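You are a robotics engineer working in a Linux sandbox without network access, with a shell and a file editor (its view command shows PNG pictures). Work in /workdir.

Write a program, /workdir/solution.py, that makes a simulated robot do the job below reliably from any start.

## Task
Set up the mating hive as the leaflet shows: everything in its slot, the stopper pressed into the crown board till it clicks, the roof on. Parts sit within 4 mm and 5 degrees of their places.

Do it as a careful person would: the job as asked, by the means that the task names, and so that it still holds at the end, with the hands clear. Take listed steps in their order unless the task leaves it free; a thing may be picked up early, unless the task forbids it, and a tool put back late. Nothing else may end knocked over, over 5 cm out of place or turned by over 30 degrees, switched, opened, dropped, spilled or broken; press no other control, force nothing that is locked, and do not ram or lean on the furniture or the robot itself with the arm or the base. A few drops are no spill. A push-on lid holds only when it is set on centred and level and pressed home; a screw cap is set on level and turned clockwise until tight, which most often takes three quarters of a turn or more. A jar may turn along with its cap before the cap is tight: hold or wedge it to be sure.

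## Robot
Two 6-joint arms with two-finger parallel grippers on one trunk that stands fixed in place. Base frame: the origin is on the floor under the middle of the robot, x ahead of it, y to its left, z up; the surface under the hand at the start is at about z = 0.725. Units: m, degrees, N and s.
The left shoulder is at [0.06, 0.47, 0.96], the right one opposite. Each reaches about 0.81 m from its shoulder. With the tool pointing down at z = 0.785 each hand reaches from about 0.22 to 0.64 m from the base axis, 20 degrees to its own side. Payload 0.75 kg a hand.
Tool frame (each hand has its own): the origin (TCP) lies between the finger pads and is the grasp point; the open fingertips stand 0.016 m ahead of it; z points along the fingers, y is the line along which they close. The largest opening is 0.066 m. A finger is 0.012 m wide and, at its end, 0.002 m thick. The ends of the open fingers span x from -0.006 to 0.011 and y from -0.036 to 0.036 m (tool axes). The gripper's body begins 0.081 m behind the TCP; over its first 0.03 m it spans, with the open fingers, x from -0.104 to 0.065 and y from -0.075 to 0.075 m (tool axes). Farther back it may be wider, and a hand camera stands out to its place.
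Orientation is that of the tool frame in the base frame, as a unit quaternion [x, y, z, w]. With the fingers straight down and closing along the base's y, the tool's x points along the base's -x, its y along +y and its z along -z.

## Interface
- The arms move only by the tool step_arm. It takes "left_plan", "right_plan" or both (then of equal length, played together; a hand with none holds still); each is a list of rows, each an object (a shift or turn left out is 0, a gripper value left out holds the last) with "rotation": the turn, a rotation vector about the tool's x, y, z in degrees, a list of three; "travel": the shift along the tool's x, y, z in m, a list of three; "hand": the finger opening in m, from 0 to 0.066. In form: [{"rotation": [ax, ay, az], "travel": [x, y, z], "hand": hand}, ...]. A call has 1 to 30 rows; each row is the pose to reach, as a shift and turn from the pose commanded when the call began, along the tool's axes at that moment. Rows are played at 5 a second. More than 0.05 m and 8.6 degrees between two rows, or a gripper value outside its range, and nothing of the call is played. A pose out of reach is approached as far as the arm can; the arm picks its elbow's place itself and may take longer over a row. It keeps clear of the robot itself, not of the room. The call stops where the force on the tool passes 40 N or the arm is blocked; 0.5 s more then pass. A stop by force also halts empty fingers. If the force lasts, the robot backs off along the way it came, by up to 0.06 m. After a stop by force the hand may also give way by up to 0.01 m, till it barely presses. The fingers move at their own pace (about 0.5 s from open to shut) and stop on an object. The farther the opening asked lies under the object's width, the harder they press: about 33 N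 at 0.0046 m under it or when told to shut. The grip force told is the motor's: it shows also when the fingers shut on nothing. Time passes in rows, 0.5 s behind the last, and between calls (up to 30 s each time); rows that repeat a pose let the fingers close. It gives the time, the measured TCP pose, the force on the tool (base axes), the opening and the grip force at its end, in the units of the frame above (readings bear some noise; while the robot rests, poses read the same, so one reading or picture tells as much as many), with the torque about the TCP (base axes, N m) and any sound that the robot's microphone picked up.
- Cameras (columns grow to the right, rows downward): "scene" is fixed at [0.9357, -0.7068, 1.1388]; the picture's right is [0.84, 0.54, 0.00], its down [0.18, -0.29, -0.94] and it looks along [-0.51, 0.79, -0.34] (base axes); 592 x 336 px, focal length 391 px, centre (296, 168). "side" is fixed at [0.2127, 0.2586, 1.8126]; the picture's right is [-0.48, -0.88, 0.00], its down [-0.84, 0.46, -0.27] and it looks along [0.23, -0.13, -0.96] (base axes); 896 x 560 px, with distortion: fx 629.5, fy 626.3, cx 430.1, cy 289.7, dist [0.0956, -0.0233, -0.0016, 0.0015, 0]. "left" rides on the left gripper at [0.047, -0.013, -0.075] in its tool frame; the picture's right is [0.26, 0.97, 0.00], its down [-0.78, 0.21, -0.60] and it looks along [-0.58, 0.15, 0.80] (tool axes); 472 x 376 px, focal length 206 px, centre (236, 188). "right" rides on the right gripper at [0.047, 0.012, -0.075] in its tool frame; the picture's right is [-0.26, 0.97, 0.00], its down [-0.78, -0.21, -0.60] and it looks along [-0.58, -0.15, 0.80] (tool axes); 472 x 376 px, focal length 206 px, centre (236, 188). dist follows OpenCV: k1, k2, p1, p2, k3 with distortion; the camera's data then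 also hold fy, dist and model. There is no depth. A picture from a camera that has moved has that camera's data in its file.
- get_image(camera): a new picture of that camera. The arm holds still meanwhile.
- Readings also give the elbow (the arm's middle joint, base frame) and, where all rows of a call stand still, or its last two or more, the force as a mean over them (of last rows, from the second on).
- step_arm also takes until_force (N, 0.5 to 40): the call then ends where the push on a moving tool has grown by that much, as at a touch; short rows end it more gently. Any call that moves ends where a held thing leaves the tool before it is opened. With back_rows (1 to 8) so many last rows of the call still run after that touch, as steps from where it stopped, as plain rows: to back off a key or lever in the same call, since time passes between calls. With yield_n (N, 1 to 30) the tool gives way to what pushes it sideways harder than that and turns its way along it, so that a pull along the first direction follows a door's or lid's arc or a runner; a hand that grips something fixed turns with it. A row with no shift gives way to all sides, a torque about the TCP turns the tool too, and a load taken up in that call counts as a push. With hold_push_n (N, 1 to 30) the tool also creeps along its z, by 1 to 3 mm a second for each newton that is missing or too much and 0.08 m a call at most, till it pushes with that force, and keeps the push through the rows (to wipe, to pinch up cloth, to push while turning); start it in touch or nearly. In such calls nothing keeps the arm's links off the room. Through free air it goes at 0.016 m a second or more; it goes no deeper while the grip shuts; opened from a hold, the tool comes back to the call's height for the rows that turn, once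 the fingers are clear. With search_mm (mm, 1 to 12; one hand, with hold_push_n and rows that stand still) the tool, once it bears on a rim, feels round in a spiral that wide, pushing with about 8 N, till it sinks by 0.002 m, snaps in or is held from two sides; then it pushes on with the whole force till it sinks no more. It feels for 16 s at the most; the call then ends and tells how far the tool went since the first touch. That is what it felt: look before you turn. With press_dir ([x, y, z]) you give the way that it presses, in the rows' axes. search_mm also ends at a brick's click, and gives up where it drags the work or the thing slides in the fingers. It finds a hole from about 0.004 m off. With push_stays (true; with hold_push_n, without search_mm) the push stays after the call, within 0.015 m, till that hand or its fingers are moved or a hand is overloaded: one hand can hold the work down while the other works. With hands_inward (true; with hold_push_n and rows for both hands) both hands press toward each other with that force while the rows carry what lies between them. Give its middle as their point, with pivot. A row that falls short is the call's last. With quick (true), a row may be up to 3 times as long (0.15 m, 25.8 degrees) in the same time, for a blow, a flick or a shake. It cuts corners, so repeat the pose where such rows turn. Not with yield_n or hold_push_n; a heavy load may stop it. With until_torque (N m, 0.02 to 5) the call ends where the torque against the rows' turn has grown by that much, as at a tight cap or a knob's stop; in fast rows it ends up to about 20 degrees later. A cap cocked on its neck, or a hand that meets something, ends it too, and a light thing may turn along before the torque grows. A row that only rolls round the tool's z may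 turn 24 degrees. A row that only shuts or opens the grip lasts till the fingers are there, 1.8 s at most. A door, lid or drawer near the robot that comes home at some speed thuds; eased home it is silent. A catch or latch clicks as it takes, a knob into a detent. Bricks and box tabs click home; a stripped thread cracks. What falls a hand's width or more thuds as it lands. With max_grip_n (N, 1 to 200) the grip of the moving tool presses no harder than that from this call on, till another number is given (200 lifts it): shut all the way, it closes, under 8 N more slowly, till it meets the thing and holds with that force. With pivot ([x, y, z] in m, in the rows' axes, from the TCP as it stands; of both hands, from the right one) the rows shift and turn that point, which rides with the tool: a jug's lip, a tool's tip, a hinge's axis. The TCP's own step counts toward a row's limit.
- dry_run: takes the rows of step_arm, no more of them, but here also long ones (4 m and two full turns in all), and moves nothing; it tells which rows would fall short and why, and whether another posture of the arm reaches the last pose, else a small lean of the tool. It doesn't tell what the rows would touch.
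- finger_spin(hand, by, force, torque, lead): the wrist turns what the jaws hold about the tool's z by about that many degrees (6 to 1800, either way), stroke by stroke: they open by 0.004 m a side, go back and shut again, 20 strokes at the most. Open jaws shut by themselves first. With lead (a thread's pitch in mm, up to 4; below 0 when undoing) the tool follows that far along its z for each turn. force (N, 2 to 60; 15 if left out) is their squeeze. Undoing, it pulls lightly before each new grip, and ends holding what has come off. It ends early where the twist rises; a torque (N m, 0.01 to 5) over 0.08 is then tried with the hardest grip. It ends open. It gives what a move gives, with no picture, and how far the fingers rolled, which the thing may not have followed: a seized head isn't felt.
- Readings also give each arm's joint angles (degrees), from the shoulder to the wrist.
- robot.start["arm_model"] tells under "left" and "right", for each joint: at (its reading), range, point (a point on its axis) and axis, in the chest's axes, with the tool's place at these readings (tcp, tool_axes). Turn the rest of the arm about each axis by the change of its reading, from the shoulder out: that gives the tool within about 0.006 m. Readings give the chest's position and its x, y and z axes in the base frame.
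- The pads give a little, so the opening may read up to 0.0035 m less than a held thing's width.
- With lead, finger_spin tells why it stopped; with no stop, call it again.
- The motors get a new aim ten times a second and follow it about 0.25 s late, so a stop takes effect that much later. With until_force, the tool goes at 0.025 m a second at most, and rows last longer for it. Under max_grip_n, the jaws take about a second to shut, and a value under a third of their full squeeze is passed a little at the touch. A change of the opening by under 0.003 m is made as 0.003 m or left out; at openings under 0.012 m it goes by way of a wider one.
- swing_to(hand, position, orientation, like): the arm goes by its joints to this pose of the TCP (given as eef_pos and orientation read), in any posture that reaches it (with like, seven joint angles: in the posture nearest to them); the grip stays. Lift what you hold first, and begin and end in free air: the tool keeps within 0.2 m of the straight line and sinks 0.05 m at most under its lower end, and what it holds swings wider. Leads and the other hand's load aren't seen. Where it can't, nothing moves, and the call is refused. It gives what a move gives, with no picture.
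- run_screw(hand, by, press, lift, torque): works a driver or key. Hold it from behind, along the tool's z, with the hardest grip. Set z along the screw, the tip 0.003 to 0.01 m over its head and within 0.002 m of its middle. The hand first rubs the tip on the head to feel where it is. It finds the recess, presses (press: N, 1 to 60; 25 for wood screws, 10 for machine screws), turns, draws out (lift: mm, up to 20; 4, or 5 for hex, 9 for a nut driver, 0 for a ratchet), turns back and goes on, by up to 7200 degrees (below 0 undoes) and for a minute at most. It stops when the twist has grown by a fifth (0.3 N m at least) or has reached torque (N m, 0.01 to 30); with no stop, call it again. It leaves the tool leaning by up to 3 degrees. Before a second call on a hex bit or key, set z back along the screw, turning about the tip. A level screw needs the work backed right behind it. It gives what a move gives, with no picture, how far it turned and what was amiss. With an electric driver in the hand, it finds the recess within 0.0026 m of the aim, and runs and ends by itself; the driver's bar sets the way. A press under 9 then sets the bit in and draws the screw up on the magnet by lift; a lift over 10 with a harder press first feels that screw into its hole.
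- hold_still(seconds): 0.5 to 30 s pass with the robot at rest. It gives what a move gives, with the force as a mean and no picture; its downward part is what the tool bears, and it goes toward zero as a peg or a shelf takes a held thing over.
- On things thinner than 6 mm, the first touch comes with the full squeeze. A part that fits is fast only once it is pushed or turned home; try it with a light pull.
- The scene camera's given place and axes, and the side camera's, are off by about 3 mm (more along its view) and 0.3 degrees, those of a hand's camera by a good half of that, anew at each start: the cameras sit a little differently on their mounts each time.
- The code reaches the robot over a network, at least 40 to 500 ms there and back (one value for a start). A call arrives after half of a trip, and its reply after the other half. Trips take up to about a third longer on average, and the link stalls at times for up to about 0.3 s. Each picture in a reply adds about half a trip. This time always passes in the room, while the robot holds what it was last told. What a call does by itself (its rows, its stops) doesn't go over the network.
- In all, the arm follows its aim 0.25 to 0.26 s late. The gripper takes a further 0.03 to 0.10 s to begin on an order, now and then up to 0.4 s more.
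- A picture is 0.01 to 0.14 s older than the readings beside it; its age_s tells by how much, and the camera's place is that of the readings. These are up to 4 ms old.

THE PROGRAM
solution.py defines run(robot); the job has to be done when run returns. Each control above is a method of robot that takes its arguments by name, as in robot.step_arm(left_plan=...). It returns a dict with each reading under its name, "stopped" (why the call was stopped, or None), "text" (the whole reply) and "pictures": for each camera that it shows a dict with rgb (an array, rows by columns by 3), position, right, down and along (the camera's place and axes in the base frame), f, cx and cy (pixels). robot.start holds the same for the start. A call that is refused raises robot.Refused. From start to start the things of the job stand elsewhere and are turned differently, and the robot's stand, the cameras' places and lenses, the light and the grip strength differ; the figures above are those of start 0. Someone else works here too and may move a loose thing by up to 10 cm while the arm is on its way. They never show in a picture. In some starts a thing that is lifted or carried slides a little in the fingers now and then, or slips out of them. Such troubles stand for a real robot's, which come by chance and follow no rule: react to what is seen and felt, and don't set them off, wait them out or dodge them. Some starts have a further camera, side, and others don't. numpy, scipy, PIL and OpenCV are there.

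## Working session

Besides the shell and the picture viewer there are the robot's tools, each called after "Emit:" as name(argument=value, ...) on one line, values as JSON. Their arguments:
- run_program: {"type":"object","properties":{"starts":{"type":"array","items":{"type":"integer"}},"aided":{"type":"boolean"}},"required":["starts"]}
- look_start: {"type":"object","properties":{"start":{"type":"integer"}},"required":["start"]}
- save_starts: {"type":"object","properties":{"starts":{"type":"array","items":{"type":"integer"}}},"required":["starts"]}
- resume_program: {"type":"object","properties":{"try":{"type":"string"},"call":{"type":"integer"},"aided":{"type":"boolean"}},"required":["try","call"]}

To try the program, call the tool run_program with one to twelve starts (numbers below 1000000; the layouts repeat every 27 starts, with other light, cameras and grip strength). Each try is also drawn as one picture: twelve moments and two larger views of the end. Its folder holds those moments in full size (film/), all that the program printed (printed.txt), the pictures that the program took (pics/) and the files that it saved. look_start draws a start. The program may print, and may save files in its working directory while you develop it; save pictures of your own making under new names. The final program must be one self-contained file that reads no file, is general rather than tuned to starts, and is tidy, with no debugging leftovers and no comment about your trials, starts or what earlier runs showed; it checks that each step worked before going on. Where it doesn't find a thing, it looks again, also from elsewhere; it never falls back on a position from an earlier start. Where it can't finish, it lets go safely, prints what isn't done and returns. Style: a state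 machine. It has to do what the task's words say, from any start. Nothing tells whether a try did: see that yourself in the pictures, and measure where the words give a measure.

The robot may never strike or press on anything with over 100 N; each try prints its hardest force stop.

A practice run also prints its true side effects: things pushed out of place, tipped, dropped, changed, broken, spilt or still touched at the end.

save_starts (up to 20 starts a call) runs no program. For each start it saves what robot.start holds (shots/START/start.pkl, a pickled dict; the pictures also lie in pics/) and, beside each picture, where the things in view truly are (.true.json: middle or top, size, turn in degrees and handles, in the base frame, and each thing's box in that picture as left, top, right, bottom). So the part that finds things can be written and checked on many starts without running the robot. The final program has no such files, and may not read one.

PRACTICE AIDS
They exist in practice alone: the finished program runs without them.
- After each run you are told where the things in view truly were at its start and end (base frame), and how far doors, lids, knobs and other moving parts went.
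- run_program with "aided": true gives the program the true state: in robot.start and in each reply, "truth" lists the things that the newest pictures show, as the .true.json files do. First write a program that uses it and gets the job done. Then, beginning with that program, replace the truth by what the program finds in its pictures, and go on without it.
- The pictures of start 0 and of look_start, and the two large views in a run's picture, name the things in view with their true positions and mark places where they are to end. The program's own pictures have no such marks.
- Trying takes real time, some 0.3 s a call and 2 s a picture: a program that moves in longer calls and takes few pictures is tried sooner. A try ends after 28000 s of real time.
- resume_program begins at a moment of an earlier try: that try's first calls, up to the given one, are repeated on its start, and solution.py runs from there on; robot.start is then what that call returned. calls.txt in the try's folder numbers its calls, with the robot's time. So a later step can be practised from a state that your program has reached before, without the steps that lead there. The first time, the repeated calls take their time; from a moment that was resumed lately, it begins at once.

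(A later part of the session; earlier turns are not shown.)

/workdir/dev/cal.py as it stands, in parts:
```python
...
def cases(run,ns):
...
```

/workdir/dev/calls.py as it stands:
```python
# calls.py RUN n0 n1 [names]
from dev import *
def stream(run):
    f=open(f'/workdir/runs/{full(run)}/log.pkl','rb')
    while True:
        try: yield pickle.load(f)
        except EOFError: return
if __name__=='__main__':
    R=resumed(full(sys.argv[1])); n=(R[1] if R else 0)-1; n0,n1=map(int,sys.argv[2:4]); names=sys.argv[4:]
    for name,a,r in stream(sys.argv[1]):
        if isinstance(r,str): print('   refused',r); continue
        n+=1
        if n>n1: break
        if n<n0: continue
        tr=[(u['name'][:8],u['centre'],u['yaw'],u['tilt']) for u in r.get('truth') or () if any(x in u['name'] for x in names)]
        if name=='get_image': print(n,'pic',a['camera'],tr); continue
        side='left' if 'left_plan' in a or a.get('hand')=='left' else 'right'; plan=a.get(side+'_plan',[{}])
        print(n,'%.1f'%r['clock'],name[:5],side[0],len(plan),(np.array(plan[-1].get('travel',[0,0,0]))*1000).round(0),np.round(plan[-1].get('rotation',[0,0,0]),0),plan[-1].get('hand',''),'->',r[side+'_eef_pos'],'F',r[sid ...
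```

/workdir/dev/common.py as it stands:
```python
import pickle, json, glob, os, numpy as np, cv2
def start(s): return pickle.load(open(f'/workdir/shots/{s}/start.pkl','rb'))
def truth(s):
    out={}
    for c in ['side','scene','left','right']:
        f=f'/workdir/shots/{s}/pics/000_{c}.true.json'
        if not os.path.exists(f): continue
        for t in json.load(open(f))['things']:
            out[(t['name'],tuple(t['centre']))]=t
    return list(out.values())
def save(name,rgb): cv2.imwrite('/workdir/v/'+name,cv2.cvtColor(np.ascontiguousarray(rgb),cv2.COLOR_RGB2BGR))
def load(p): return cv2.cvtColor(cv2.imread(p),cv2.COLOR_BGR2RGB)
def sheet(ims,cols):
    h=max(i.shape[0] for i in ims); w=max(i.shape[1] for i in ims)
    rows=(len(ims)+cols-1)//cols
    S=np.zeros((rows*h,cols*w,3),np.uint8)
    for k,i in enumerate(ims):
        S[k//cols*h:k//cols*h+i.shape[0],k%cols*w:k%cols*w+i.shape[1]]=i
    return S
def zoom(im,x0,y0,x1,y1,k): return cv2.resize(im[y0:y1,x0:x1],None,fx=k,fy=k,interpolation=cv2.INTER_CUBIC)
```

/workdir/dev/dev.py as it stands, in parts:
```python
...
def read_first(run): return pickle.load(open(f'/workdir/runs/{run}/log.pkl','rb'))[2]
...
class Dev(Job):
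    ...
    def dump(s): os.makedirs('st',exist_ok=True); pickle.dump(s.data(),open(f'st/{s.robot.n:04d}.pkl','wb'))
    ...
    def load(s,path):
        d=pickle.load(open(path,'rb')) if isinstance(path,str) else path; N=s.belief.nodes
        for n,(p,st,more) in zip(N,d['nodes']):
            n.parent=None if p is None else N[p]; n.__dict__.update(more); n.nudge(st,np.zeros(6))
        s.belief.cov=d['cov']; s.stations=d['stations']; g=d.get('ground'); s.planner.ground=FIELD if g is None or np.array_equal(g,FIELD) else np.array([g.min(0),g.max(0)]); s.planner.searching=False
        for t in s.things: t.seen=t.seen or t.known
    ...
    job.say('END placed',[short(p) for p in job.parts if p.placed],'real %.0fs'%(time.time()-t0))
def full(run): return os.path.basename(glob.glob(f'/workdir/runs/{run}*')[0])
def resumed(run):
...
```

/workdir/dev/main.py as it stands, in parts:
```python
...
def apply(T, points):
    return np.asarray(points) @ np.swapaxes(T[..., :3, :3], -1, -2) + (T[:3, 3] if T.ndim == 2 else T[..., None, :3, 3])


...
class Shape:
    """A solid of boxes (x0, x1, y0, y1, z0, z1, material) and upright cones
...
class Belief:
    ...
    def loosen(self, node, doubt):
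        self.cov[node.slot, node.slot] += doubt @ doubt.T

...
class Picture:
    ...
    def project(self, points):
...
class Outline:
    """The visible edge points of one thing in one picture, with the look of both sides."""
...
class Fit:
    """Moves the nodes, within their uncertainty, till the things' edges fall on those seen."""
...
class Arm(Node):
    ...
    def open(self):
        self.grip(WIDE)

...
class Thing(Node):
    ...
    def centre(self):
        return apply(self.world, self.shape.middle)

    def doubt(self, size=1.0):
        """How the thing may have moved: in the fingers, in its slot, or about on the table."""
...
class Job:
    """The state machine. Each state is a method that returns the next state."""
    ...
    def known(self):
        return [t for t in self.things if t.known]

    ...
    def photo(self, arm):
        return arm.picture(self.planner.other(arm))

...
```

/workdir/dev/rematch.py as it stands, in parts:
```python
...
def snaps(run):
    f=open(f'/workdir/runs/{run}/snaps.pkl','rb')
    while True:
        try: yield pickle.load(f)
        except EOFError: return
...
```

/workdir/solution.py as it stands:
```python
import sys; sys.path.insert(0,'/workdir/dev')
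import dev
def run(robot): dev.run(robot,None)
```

```bash
cd /workdir/dev; python3 - <<'EOF'
import cv2,glob,numpy as np
T=[]
for n in (480,487,492,498,502,507,511,516):
    im=cv2.imread(glob.glob(f'/workdir/runs/044_start15/ov/{n:04d}_m*')[0])
    t=cv2.resize(im[190:400,380:560],None,fx=2,fy=2,interpolation=cv2.INTER_NEAREST); cv2.putText(t,str(n),(5,20),0,.7,(0,255,255),2); T.append(t)
cv2.imwrite('/workdir/v/a.png',np.vstack([np.hstack(T[:4]),np.hstack(T[4:])]))
EOF
cat w1.py | head -30; cat rematch.py
```

```text
from dev import *
def load_snap(run,n):
    f=open(f'/workdir/runs/{full(run)}/snaps.pkl','rb')
    while True:
        d=pickle.load(f)
        if d['n']==n: break
    class R:
        start=read_first('028_start7'); n=0; clock=0; truth=[]
        class Refused(Exception): pass
    job=Dev(R()); job.load(d); job.part=d['part'] is not None and job.things[d['part']]
    for t in job.things:
        if isinstance(t.parent,Arm): t.parent.load=t; t.parent.mass=t.mass; t.parent.load_grip=None
    return job
if __name__=='__main__':
    job=load_snap('039',295); part=job.part; arm=job.arm=part.parent; job.goal=job.planner.goal_for(arm,part,arm.width); other=job.planner.other(arm)
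    tools=[job.site(part)@s@job.goal@inv(part.T) for s in (part.stops[0],part.stops[1],EYE)]
    print([leeway(arm.shoulder,T) for T in tools],other.q)
    def go(a,T,must=True):
        r=job.planner.route(a,joints_for(a.shoulder,T)); print('go',T[:3,3],r is not None, a.boxes(joints_for(a.shoulder,T)).gaps(EYE,arm.boxes())); return r is not None
    job.go=go; other.open=lambda:0; job.park=lambda a:0
    for k in range(5): print(len(job.watch(tools)))
# rematch.py RUN n0 n1 [chain]: runs the recorded matches again with the present code
from dev import *
def snaps(run):
    f=open(f'/workdir/runs/{run}/snaps.pkl','rb')
    while True:
        try: yield pickle.load(f)
        except EOFError: return
def rematch(run,n0,n1,chain=False):
    name=full(run); r=Replay(name); R=resumed(name); calls=[x for x in r.L[1:] if not isinstance(x[2],str)]; base=R[1] if R else 0
    os.system('rm -rf /tmp/rp'); os.makedirs('/tmp/rp'); os.chdir('/tmp/rp'); job=Dev(r); job.snap=lambda *a:None; last=None
    for S in snaps(name):
        if not n0<=S['n']<=n1: continue
        N=job.belief.nodes
        if last is None or not chain or [x[0] for x in S['nodes']]!=[x[0] for x in last['nodes']]:
            job.load(S)
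            for t in job.things:
                if last and isinstance(t.parent,Arm) and t.grips: job.belief.reset(t,t.at_pads(spread(2, 0.4, 2, 0.8, 3.5, 0.6)))
        else:
            for k in range(last['n'],S['n']):
                if calls[k-base][0]!='get_image':
                    for a in job.arms: a.sense(calls[k-base][2])
            for t in (job.things[k] for k in S['things']):
                if isinstance(t.parent,Arm): job.belief.loosen(t,t.doubt(0.3))
                if t is job.hive: job.belief.loosen(t,t.doubt(0.2))
        last=S; pics=[]; job.part=None if S['part'] is None else job.things[S['part']]
        for n in S['pics']:
            _,a,rep=calls[n-1-base]; r.n=n; r.truth=rep.get('truth') or r.truth; arm=job.arms[a['camera']=='right']
            arm.call=lambda *x,**k:rep; pics.append(job.photo(arm))
        job.match(pics,[job.things[k] for k in S['things']])
    return job
if __name__=='__main__': rematch(sys.argv[1],int(sys.argv[2]),int(sys.argv[3]),len(sys.argv)>4)
```

View /workdir/v/a.png

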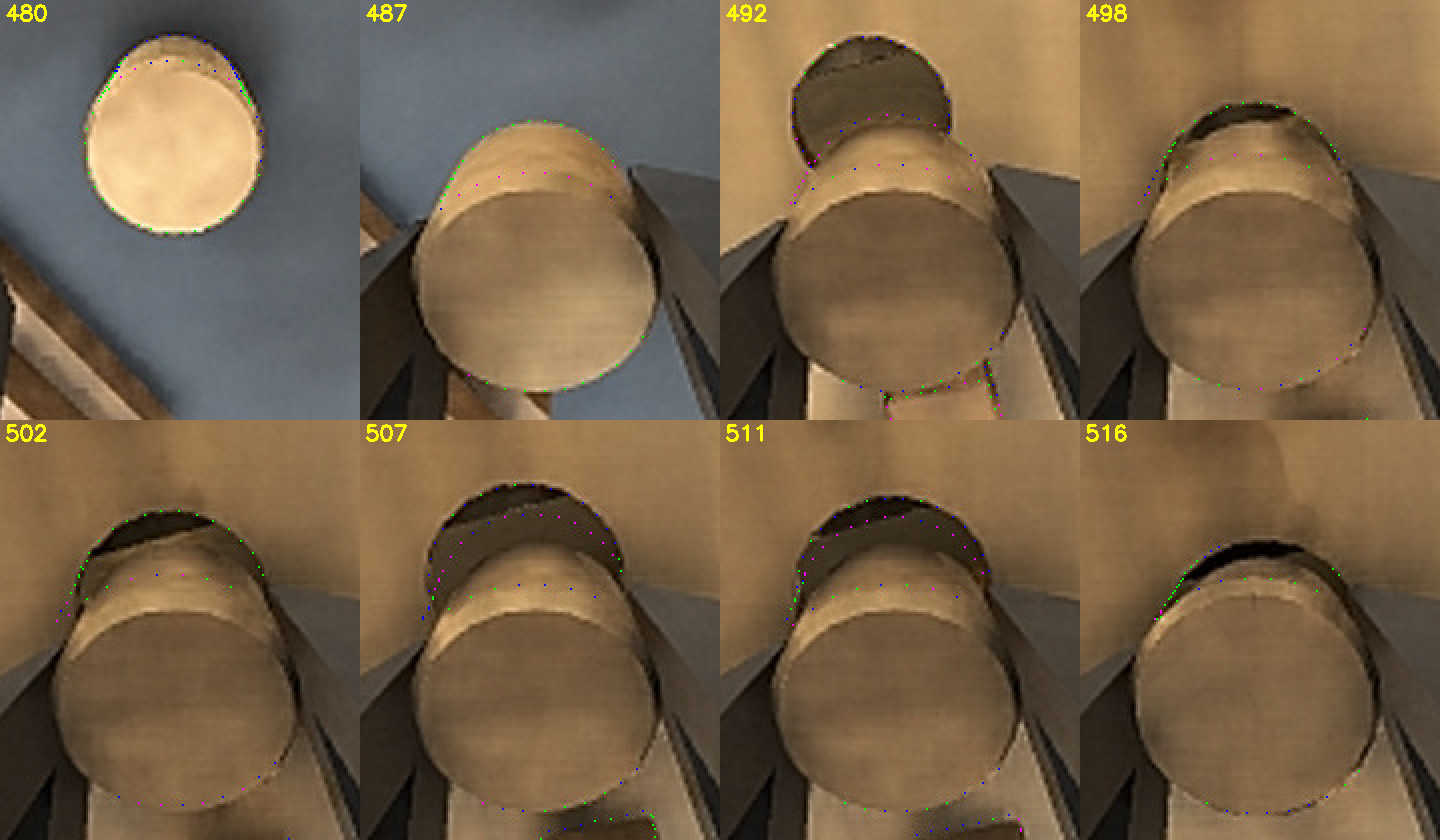

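```bash
cd /workdir/dev; python3 - <<'EOF'
from calls import *
from common import truth,save,sheet
print([t for t in truth(3) if t['name']=='stopper'])
best=[]
for run in ('040','041','043_start3','044_start17','044_start18','044_start16'):
    n=0
    for name,a,r in stream(run):
        if name!='get_image' or isinstance(r,str): continue
        p=r['pictures'][a['camera']]
        for u in r.get('truth') or ():
            if u['name']=='stopper':
                d=np.array(u['centre'])-p['position']; dist=np.linalg.norm(d)
                c=np.array([d@p['right'],d@p['down'],d@p['along']]); uv=c[:2]/c[2]*p['f']+(p['cx'],p['cy'])
                el=np.degrees(np.arcsin(-d[2]/dist))
                if dist<.2 and (u['tilt']>45 or el<45) and abs(uv[0]-236)<170 and abs(uv[1]-188)<130:
                    x,y=uv.astype(int); best.append((dist,run,el,u['tilt'],p['rgb'][y-50:y+50,x-50:x+50]))
best.sort(key=lambda b:b[0]); print([(round(b[0],2),b[1],round(b[2]),b[3]) for b in best[:15]])
save('a.png',sheet([cv2.resize(b[4],None,fx=3,fy=3,interpolation=cv2.INTER_CUBIC) for b in best[:15]],5))
EOF
```

```text
[{'name': 'stopper', 'centre': [0.559, -0.34, 0.736], 'size': [0.027, 0.027, 0.022], 'yaw': -19.0, 'tilt': 0, 'foot_top_z': [0.725, 0.747], 'box': [203, 181, 216, 196]}]
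[(np.float64(0.09), '044_start16', 24, 2), (np.float64(0.09), '044_start16', 23, 2), (np.float64(0.1), '044_start16', 22, 1), (np.float64(0.1), '044_start16', 22, 3), (np.float64(0.1), '044_start16', 21, 1), (np.float64(0.1), '044_start16', 22, 0), (np.float64(0.1), '043_start3', 34, 1), (np.float64(0.1), '043_start3', 34, 1), (np.float64(0.1), '043_start3', 34, 2), (np.float64(0.1), '044_start16', 20, 0), (np.float64(0.1), '043_start3', 35, 1), (np.float64(0.13), '044_start16', 27, 0), (np.float64(0.13), '044_start16', 27, 0), (np.float64(0.13), '043_start3', 41, 0), (np.float64(0.15), '044_start16', 21, 0)]
```

View /workdir/v/a.png

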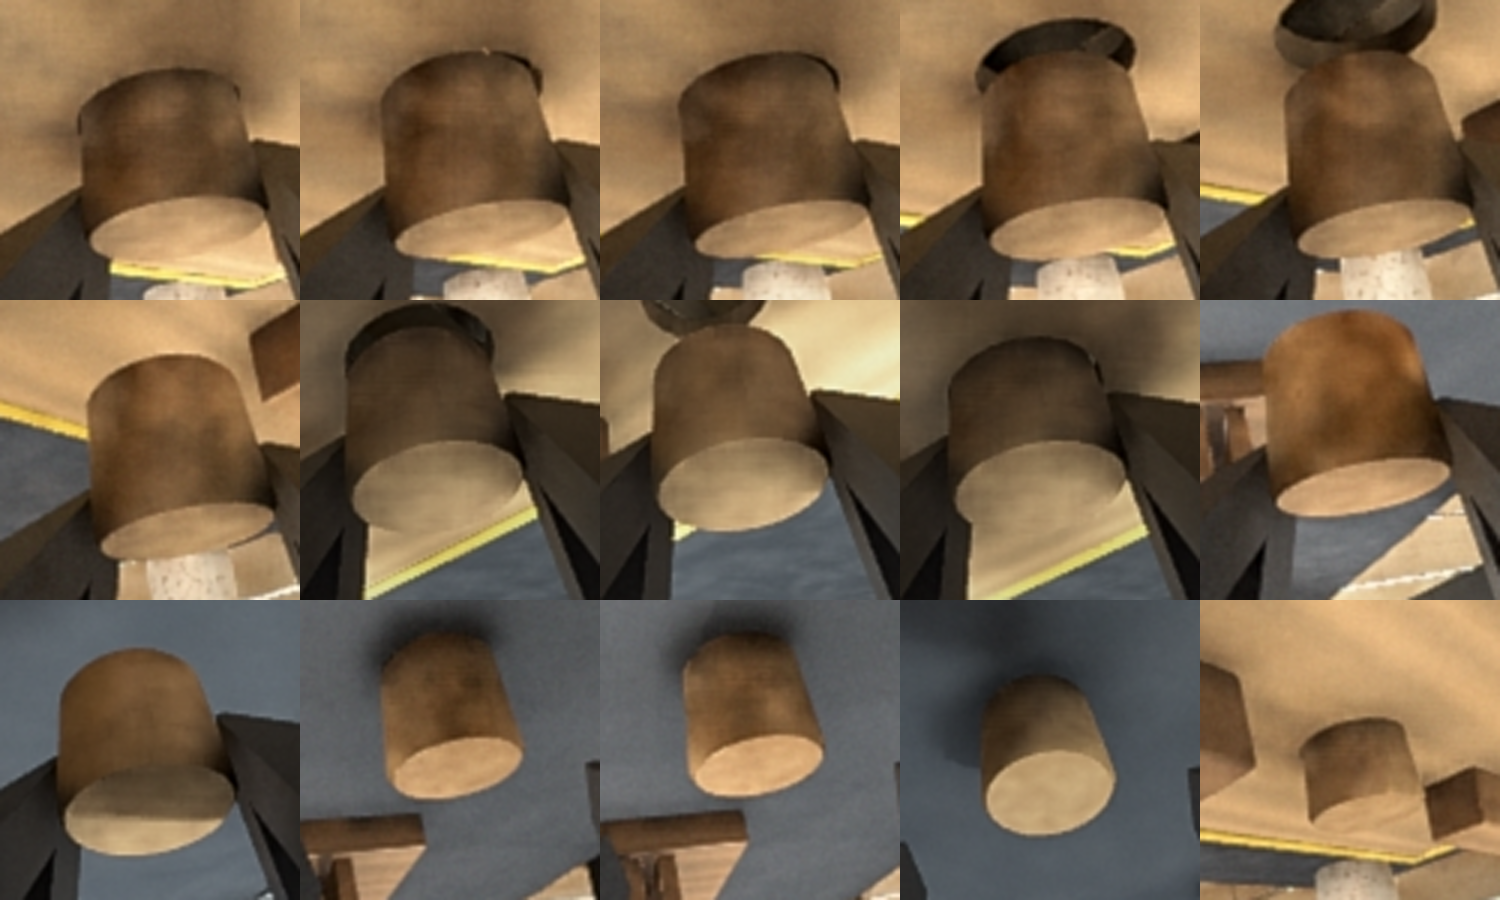

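```bash
cd /workdir/dev; cat > k1.py <<'EOF'
from dev import *
from calls import stream
from rematch import snaps
out=[]
for run in ('043_start1','043_start3','043_start9','043_start12','044_start15','044_start16','044_start17','044_start18'):
    S=[s for s in snaps(run) if s['part'] is not None and s['part']==8 and 8 in s['things']]
    want={n for s in S for n in s['pics']}; pics={}; n=-1
    for name,a,r in stream(run):
        if isinstance(r,str): continue
        n+=1
        if n==0: st=r
        if n in want: pics[n]=(a['camera'],r)
    out.append((run,st,S,pics)); print(run,[s['n'] for s in S])
pickle.dump(out,open('k1.pkl','wb'))
EOF
python3 -c "
from dev import *
class R: start=read_first('028_start7')
print([t.name for t in Job(R()).things])"; python3 k1.py; ls -la k1.pkl
```

```text
['mating hive', 'hive roof', 'leaflet', 'frame holder', 'crown board', 'fondant feeder', 'slide holder', 'entrance slide', 'stopper', 'queen excluder', 'comb frame 1', 'comb frame 2', 'comb frame 3', 'comb frame 4']Traceback (most recent call last):
  File "/workdir/dev/k1.py", line 12, in <module>
    if n in want: pics[n]=(a['camera'],r)
                           ~^^^^^^^^^^
KeyError: 'camera'
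ls: cannot access 'k1.pkl': No such file or directory
```

```bash
cd /workdir/dev; cat > /tmp/q.py <<'EOF'
from dev import *
from calls import stream
from rematch import snaps
run='043_start1'
print([(s['n'],s['pics']) for s in snaps(run) if s['part']==8 and 8 in s['things']])
EOF
PYTHONPATH=. python3 /tmp/q.py; python3 calls.py 043_start1 540 560 | cut -c1-50
```

```text
540 pic right []
541 pic left []
542 1091.4 step_ r 4 [10.  5. 15.] [0. 1. 0.]  -> 
543 1093.2 step_ r 4 [-14.  -5. -14.] [ 0. -2.  0.
544 1094.9 step_ r 4 [14. -1. 14.] [ 0.  2. -1.]  
545 1096.7 step_ r 4 [-14.  -0. -14.] [-0. -2.  1.
546 pic right []
547 pic left []
548 1100.3 step_ r 4 [13. -0. 15.] [0. 2. 0.]  -> 
549 1102.0 step_ r 4 [-1. -0.  0.] [0. 0. 0.]  -> 
550 1104.0 step_ r 5 [ 8. -0.  7.] [-0.  0. -0.]  
551 1105.9 step_ r 5 [ 2. -0.  1.] [ 0.  0. -0.]  
552 1107.7 step_ r 4 [ 2. -0.  0.] [ 0.  0. -0.]  
553 pic right []
554 pic left []
555 1111.3 step_ r 4 [-15.   0.  -5.] [ 0. -2.  1.
556 1113.0 step_ r 4 [-17.   1. -16.] [-0. -2.  0.
557 1114.8 step_ r 4 [ 3. -0.  1.] [ 0.  0. -0.]  
558 1116.5 step_ r 4 [-0. -0. -0.] [-0. -0.  0.]  
559 pic right []
560 pic left []Traceback (most recent call last):
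  File "/tmp/q.py", line 1, in <module>
    from dev import *
  File "/workdir/dev/dev.py", line 6, in <module>
    import main
  File "/workdir/dev/main.py", line 11, in <module>
    import cv2
ModuleNotFoundError: No module named 'cv2'
```

```bash
cd /workdir/dev; python3 - <<'EOF'
from dev import *
from calls import stream
from rematch import snaps
for run in ('043_start1','043_start3'):
    print([(s['n'],s['pics']) for s in snaps(run) if s['part']==8 and 8 in s['things']])
    print([(i,x[0]) for i,x in enumerate(stream(run))][:6], [x[2] for x in stream(run) if isinstance(x[2],str)])
EOF
```

```text
[(542, [542]), (545, [545]), (552, [552]), (557, [556, 557]), (562, [561, 562]), (567, [566, 567]), (579, [578, 579])]
[(0, 'start'), (1, 'swing_to'), (2, 'step_arm'), (3, 'get_image'), (4, 'step_arm'), (5, 'get_image')] []
[(481, [481]), (484, [484]), (491, [491]), (497, [496, 497]), (503, [502, 503]), (507, [506, 507]), (519, [518, 519])]
[(0, 'start'), (1, 'swing_to'), (2, 'step_arm'), (3, 'get_image'), (4, 'step_arm'), (5, 'get_image')] []
```

```bash
cd /workdir/dev; sed -i "s|def full(run): return os.path.basename(glob.glob(f'/workdir/runs/{run}\*')\[0\])|def full(run): return os.path.basename(sorted(glob.glob(f'/workdir/runs/{run}*'))[0])|" dev.py; grep -n "def full" dev.py; python3 k1.py; ls -la k1.pkl
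cat > k2.py <<'EOF'
from dev import *
import main
D=pickle.load(open('k1.pkl','rb')); cases=[]
for run,st,S,pics in D:
    class R: start=st; n=0; truth=[]
    job=Dev(R())
    for s in S[:3]:
        job.load(s); cam,rep=pics[s['pics'][0]]; arm=job.arms[cam=='right']; arm.call=lambda *x,**k:rep
        cases.append((job,s,job.photo(arm)))
def total(p,show=False):
    shape=Shape([],[(p[0],p[1],0,p[2],'cork'),(p[1],p[3],p[2],22,'cork')],solid=[(-12,12,-12,12,0,22)]) if len(p)>2 else Shape([],[(p[0],p[1],0,22,'cork')],solid=[(-12,12,-12,12,0,22)])
    f=d=0
    for job,s,pic in cases:
        job.load(s); t=job.stopper; t.shape=shape
        if t.parent is None: job.belief.loosen(t,t.doubt())
        fit=Fit(job.belief,[pic],[t],job.known(),tries=1); f+=fit.share[t]*fit.due[t]; d+=fit.due[t]
        if show: print('%.2f/%.0f'%(fit.share[t],fit.due[t]),end=' ')
    return f/d,f
print(total((11.5,13.3),1))
for p in [(11.5,13.5,19,12.5),(11.5,13.5,20,12.5),(11.5,13.5,18,12.5),(11.5,13.5,19,12),(11.5,13.5,19,12.8),(11,13.5,19,12.5),(12,13.5,19,12.5),(11.5,13.2,19,12.5),(11.5,13.5,16,12.5),(11.5,13.5,14,12.5)]: print(p,total(p))
EOF
python3 k2.py
```

```text
139:def full(run): return os.path.basename(sorted(glob.glob(f'/workdir/runs/{run}*'))[0])
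043_start1 [542, 545, 552, 557, 562, 567, 579]
043_start3 [481, 484, 491, 497, 503, 507, 519]
043_start9 [819, 822, 830, 835, 840, 847, 859]
043_start12 [791, 794, 805, 810, 816, 821, 833]
044_start15 [477, 480, 487, 492, 498, 502, 507, 511, 516, 523, 531, 538, 542, 548, 555, 563, 566, 573, 580, 583, 588, 591, 596, 601, 606, 611, 618, 625, 632, 638, 646, 649, 654, 660, 665, 668, 670, 671, 672, 673, 674, 675, 676]
044_start16 [527, 530, 534, 540, 545, 554, 563, 570, 576, 583, 596]
044_start17 [429, 432, 438, 443, 448, 455, 467]
044_start18 [521, 524, 532, 538, 543, 549, 563]
-rw-r--r-- 1 agent agent 119307222 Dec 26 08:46 k1.pkl
0.68/46 0.78/38 0.69/20 0.80/58 0.76/75 0.75/43 0.73/67 0.61/73 0.47/42 0.70/45 0.79/37 0.77/20 0.74/36 0.55/53 0.69/36 0.78/59 0.69/74 0.73/74 0.78/34 0.74/36 0.60/23 0.69/46 0.61/37 0.68/20 (np.float64(0.7014292831794666), np.float64(765.2906402330962))
(11.5, 13.5, 19, 12.5) (np.float64(0.6656283022504562), np.float64(774.972814016498))
(11.5, 13.5, 20, 12.5) (np.float64(0.6286688385445756), np.float64(735.7660745193302))
(11.5, 13.5, 18, 12.5) (np.float64(0.6660986222514597), np.float64(781.3077883223793))
(11.5, 13.5, 19, 12) (np.float64(0.5667032140761953), np.float64(690.873559741683))
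(11.5, 13.5, 19, 12.8) (np.float64(0.7073842329930083), np.float64(815.9434506959324))
(11, 13.5, 19, 12.5) (np.float64(0.6683060018498924), np.float64(766.6564431987222))
(12, 13.5, 19, 12.5) (np.float64(0.6484696389697336), np.float64(761.204419119407))
(11.5, 13.2, 19, 12.5) (np.float64(0.6643274852870705), np.float64(777.3732919128636))
(11.5, 13.5, 16, 12.5) (np.float64(0.6551830439493115), np.float64(769.7414048657057))
(11.5, 13.5, 14, 12.5) (np.float64(0.6376784362801698), np.float64(789.549528064246))
```

```bash
cd /workdir/dev; sed -i '/^print(total((11.5,13.3),1))/,$d' k2.py; cat > k3.py <<'EOF'
from k2 import *
for r0 in (11.3,11.7):
  for rm,zm,rt in [(13.5,20.5,13),(13.5,19,13),(13.5,17,13),(13.3,19,12.9),(13.5,20,13.2),(13.3,17,12.8),(13.6,18.5,12.8)]:
    print((r0,rm,zm,rt),np.round(total((r0,rm,zm,rt)),3))
for p in ((11.5,13),(11.8,13),(12,13),(11.8,13.2),(11.3,13.1)): print(p,np.round(total(p),3))
EOF
python3 k3.py
```

```text
(11.3, 13.5, 20.5, 13) [  0.71 785.56]
(11.3, 13.5, 19, 13) [  0.72 834.13]
(11.3, 13.5, 17, 13) [  0.72 791.49]
(11.3, 13.3, 19, 12.9) [  0.71 837.94]
(11.3, 13.5, 20, 13.2) [  0.71 818.32]
(11.3, 13.3, 17, 12.8) [  0.7  789.66]
(11.3, 13.6, 18.5, 12.8) [  0.71 785.8 ]
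(11.7, 13.5, 20.5, 13) [  0.71 788.88]
(11.7, 13.5, 19, 13) [  0.72 831.68]
(11.7, 13.5, 17, 13) [  0.72 801.97]
(11.7, 13.3, 19, 12.9) [  0.7  838.15]
(11.7, 13.5, 20, 13.2) [  0.72 840.3 ]
(11.7, 13.3, 17, 12.8) [  0.7  793.39]
(11.7, 13.6, 18.5, 12.8) [  0.7  798.91]
(11.5, 13) [  0.68 744.55]
(11.8, 13) [  0.68 757.17]
(12, 13) [  0.67 763.37]
(11.8, 13.2) [  0.7  764.26]
(11.3, 13.1) [  0.68 758.1 ]
```

```bash
cd /workdir/dev; cat > k4.py <<'EOF'
from k2 import *
from common import save,sheet
p=eval(sys.argv[1]); shape=Shape([],[(p[0],p[1],0,p[2],'cork'),(p[1],p[3],p[2],22,'cork')],solid=[(-12,12,-12,12,0,22)]); T=[]
for i in (1,2,4,5,7,8,13,14,16,17,19,20):
    job,s,pic=cases[i]; job.load(s); t=job.stopper; t.shape=shape
    if t.parent is None: job.belief.loosen(t,t.doubt())
    fit=Fit(job.belief,[pic],[t],job.known(),tries=1); c=pic.project(t.centre()).astype(int); k=5
    im=cv2.resize(pic.rgb[c[1]-40:c[1]+40,c[0]-40:c[0]+40],None,fx=k,fy=k,interpolation=cv2.INTER_CUBIC)
    o=Outline(pic,t,job.known())
    for u in (pic.project(apply(t.world,o.points))-c+40+.5)*k-.5: cv2.circle(im,tuple(np.rint(u).astype(int)),1,(0,255,0),-1)
    cv2.putText(im,str(i),(5,20),0,.7,(255,255,0),2); T.append(im)
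save('a.png',sheet(T,4))
EOF
python3 k4.py "(11.5,13.5,19,13)"
```

```text
(no output)
```

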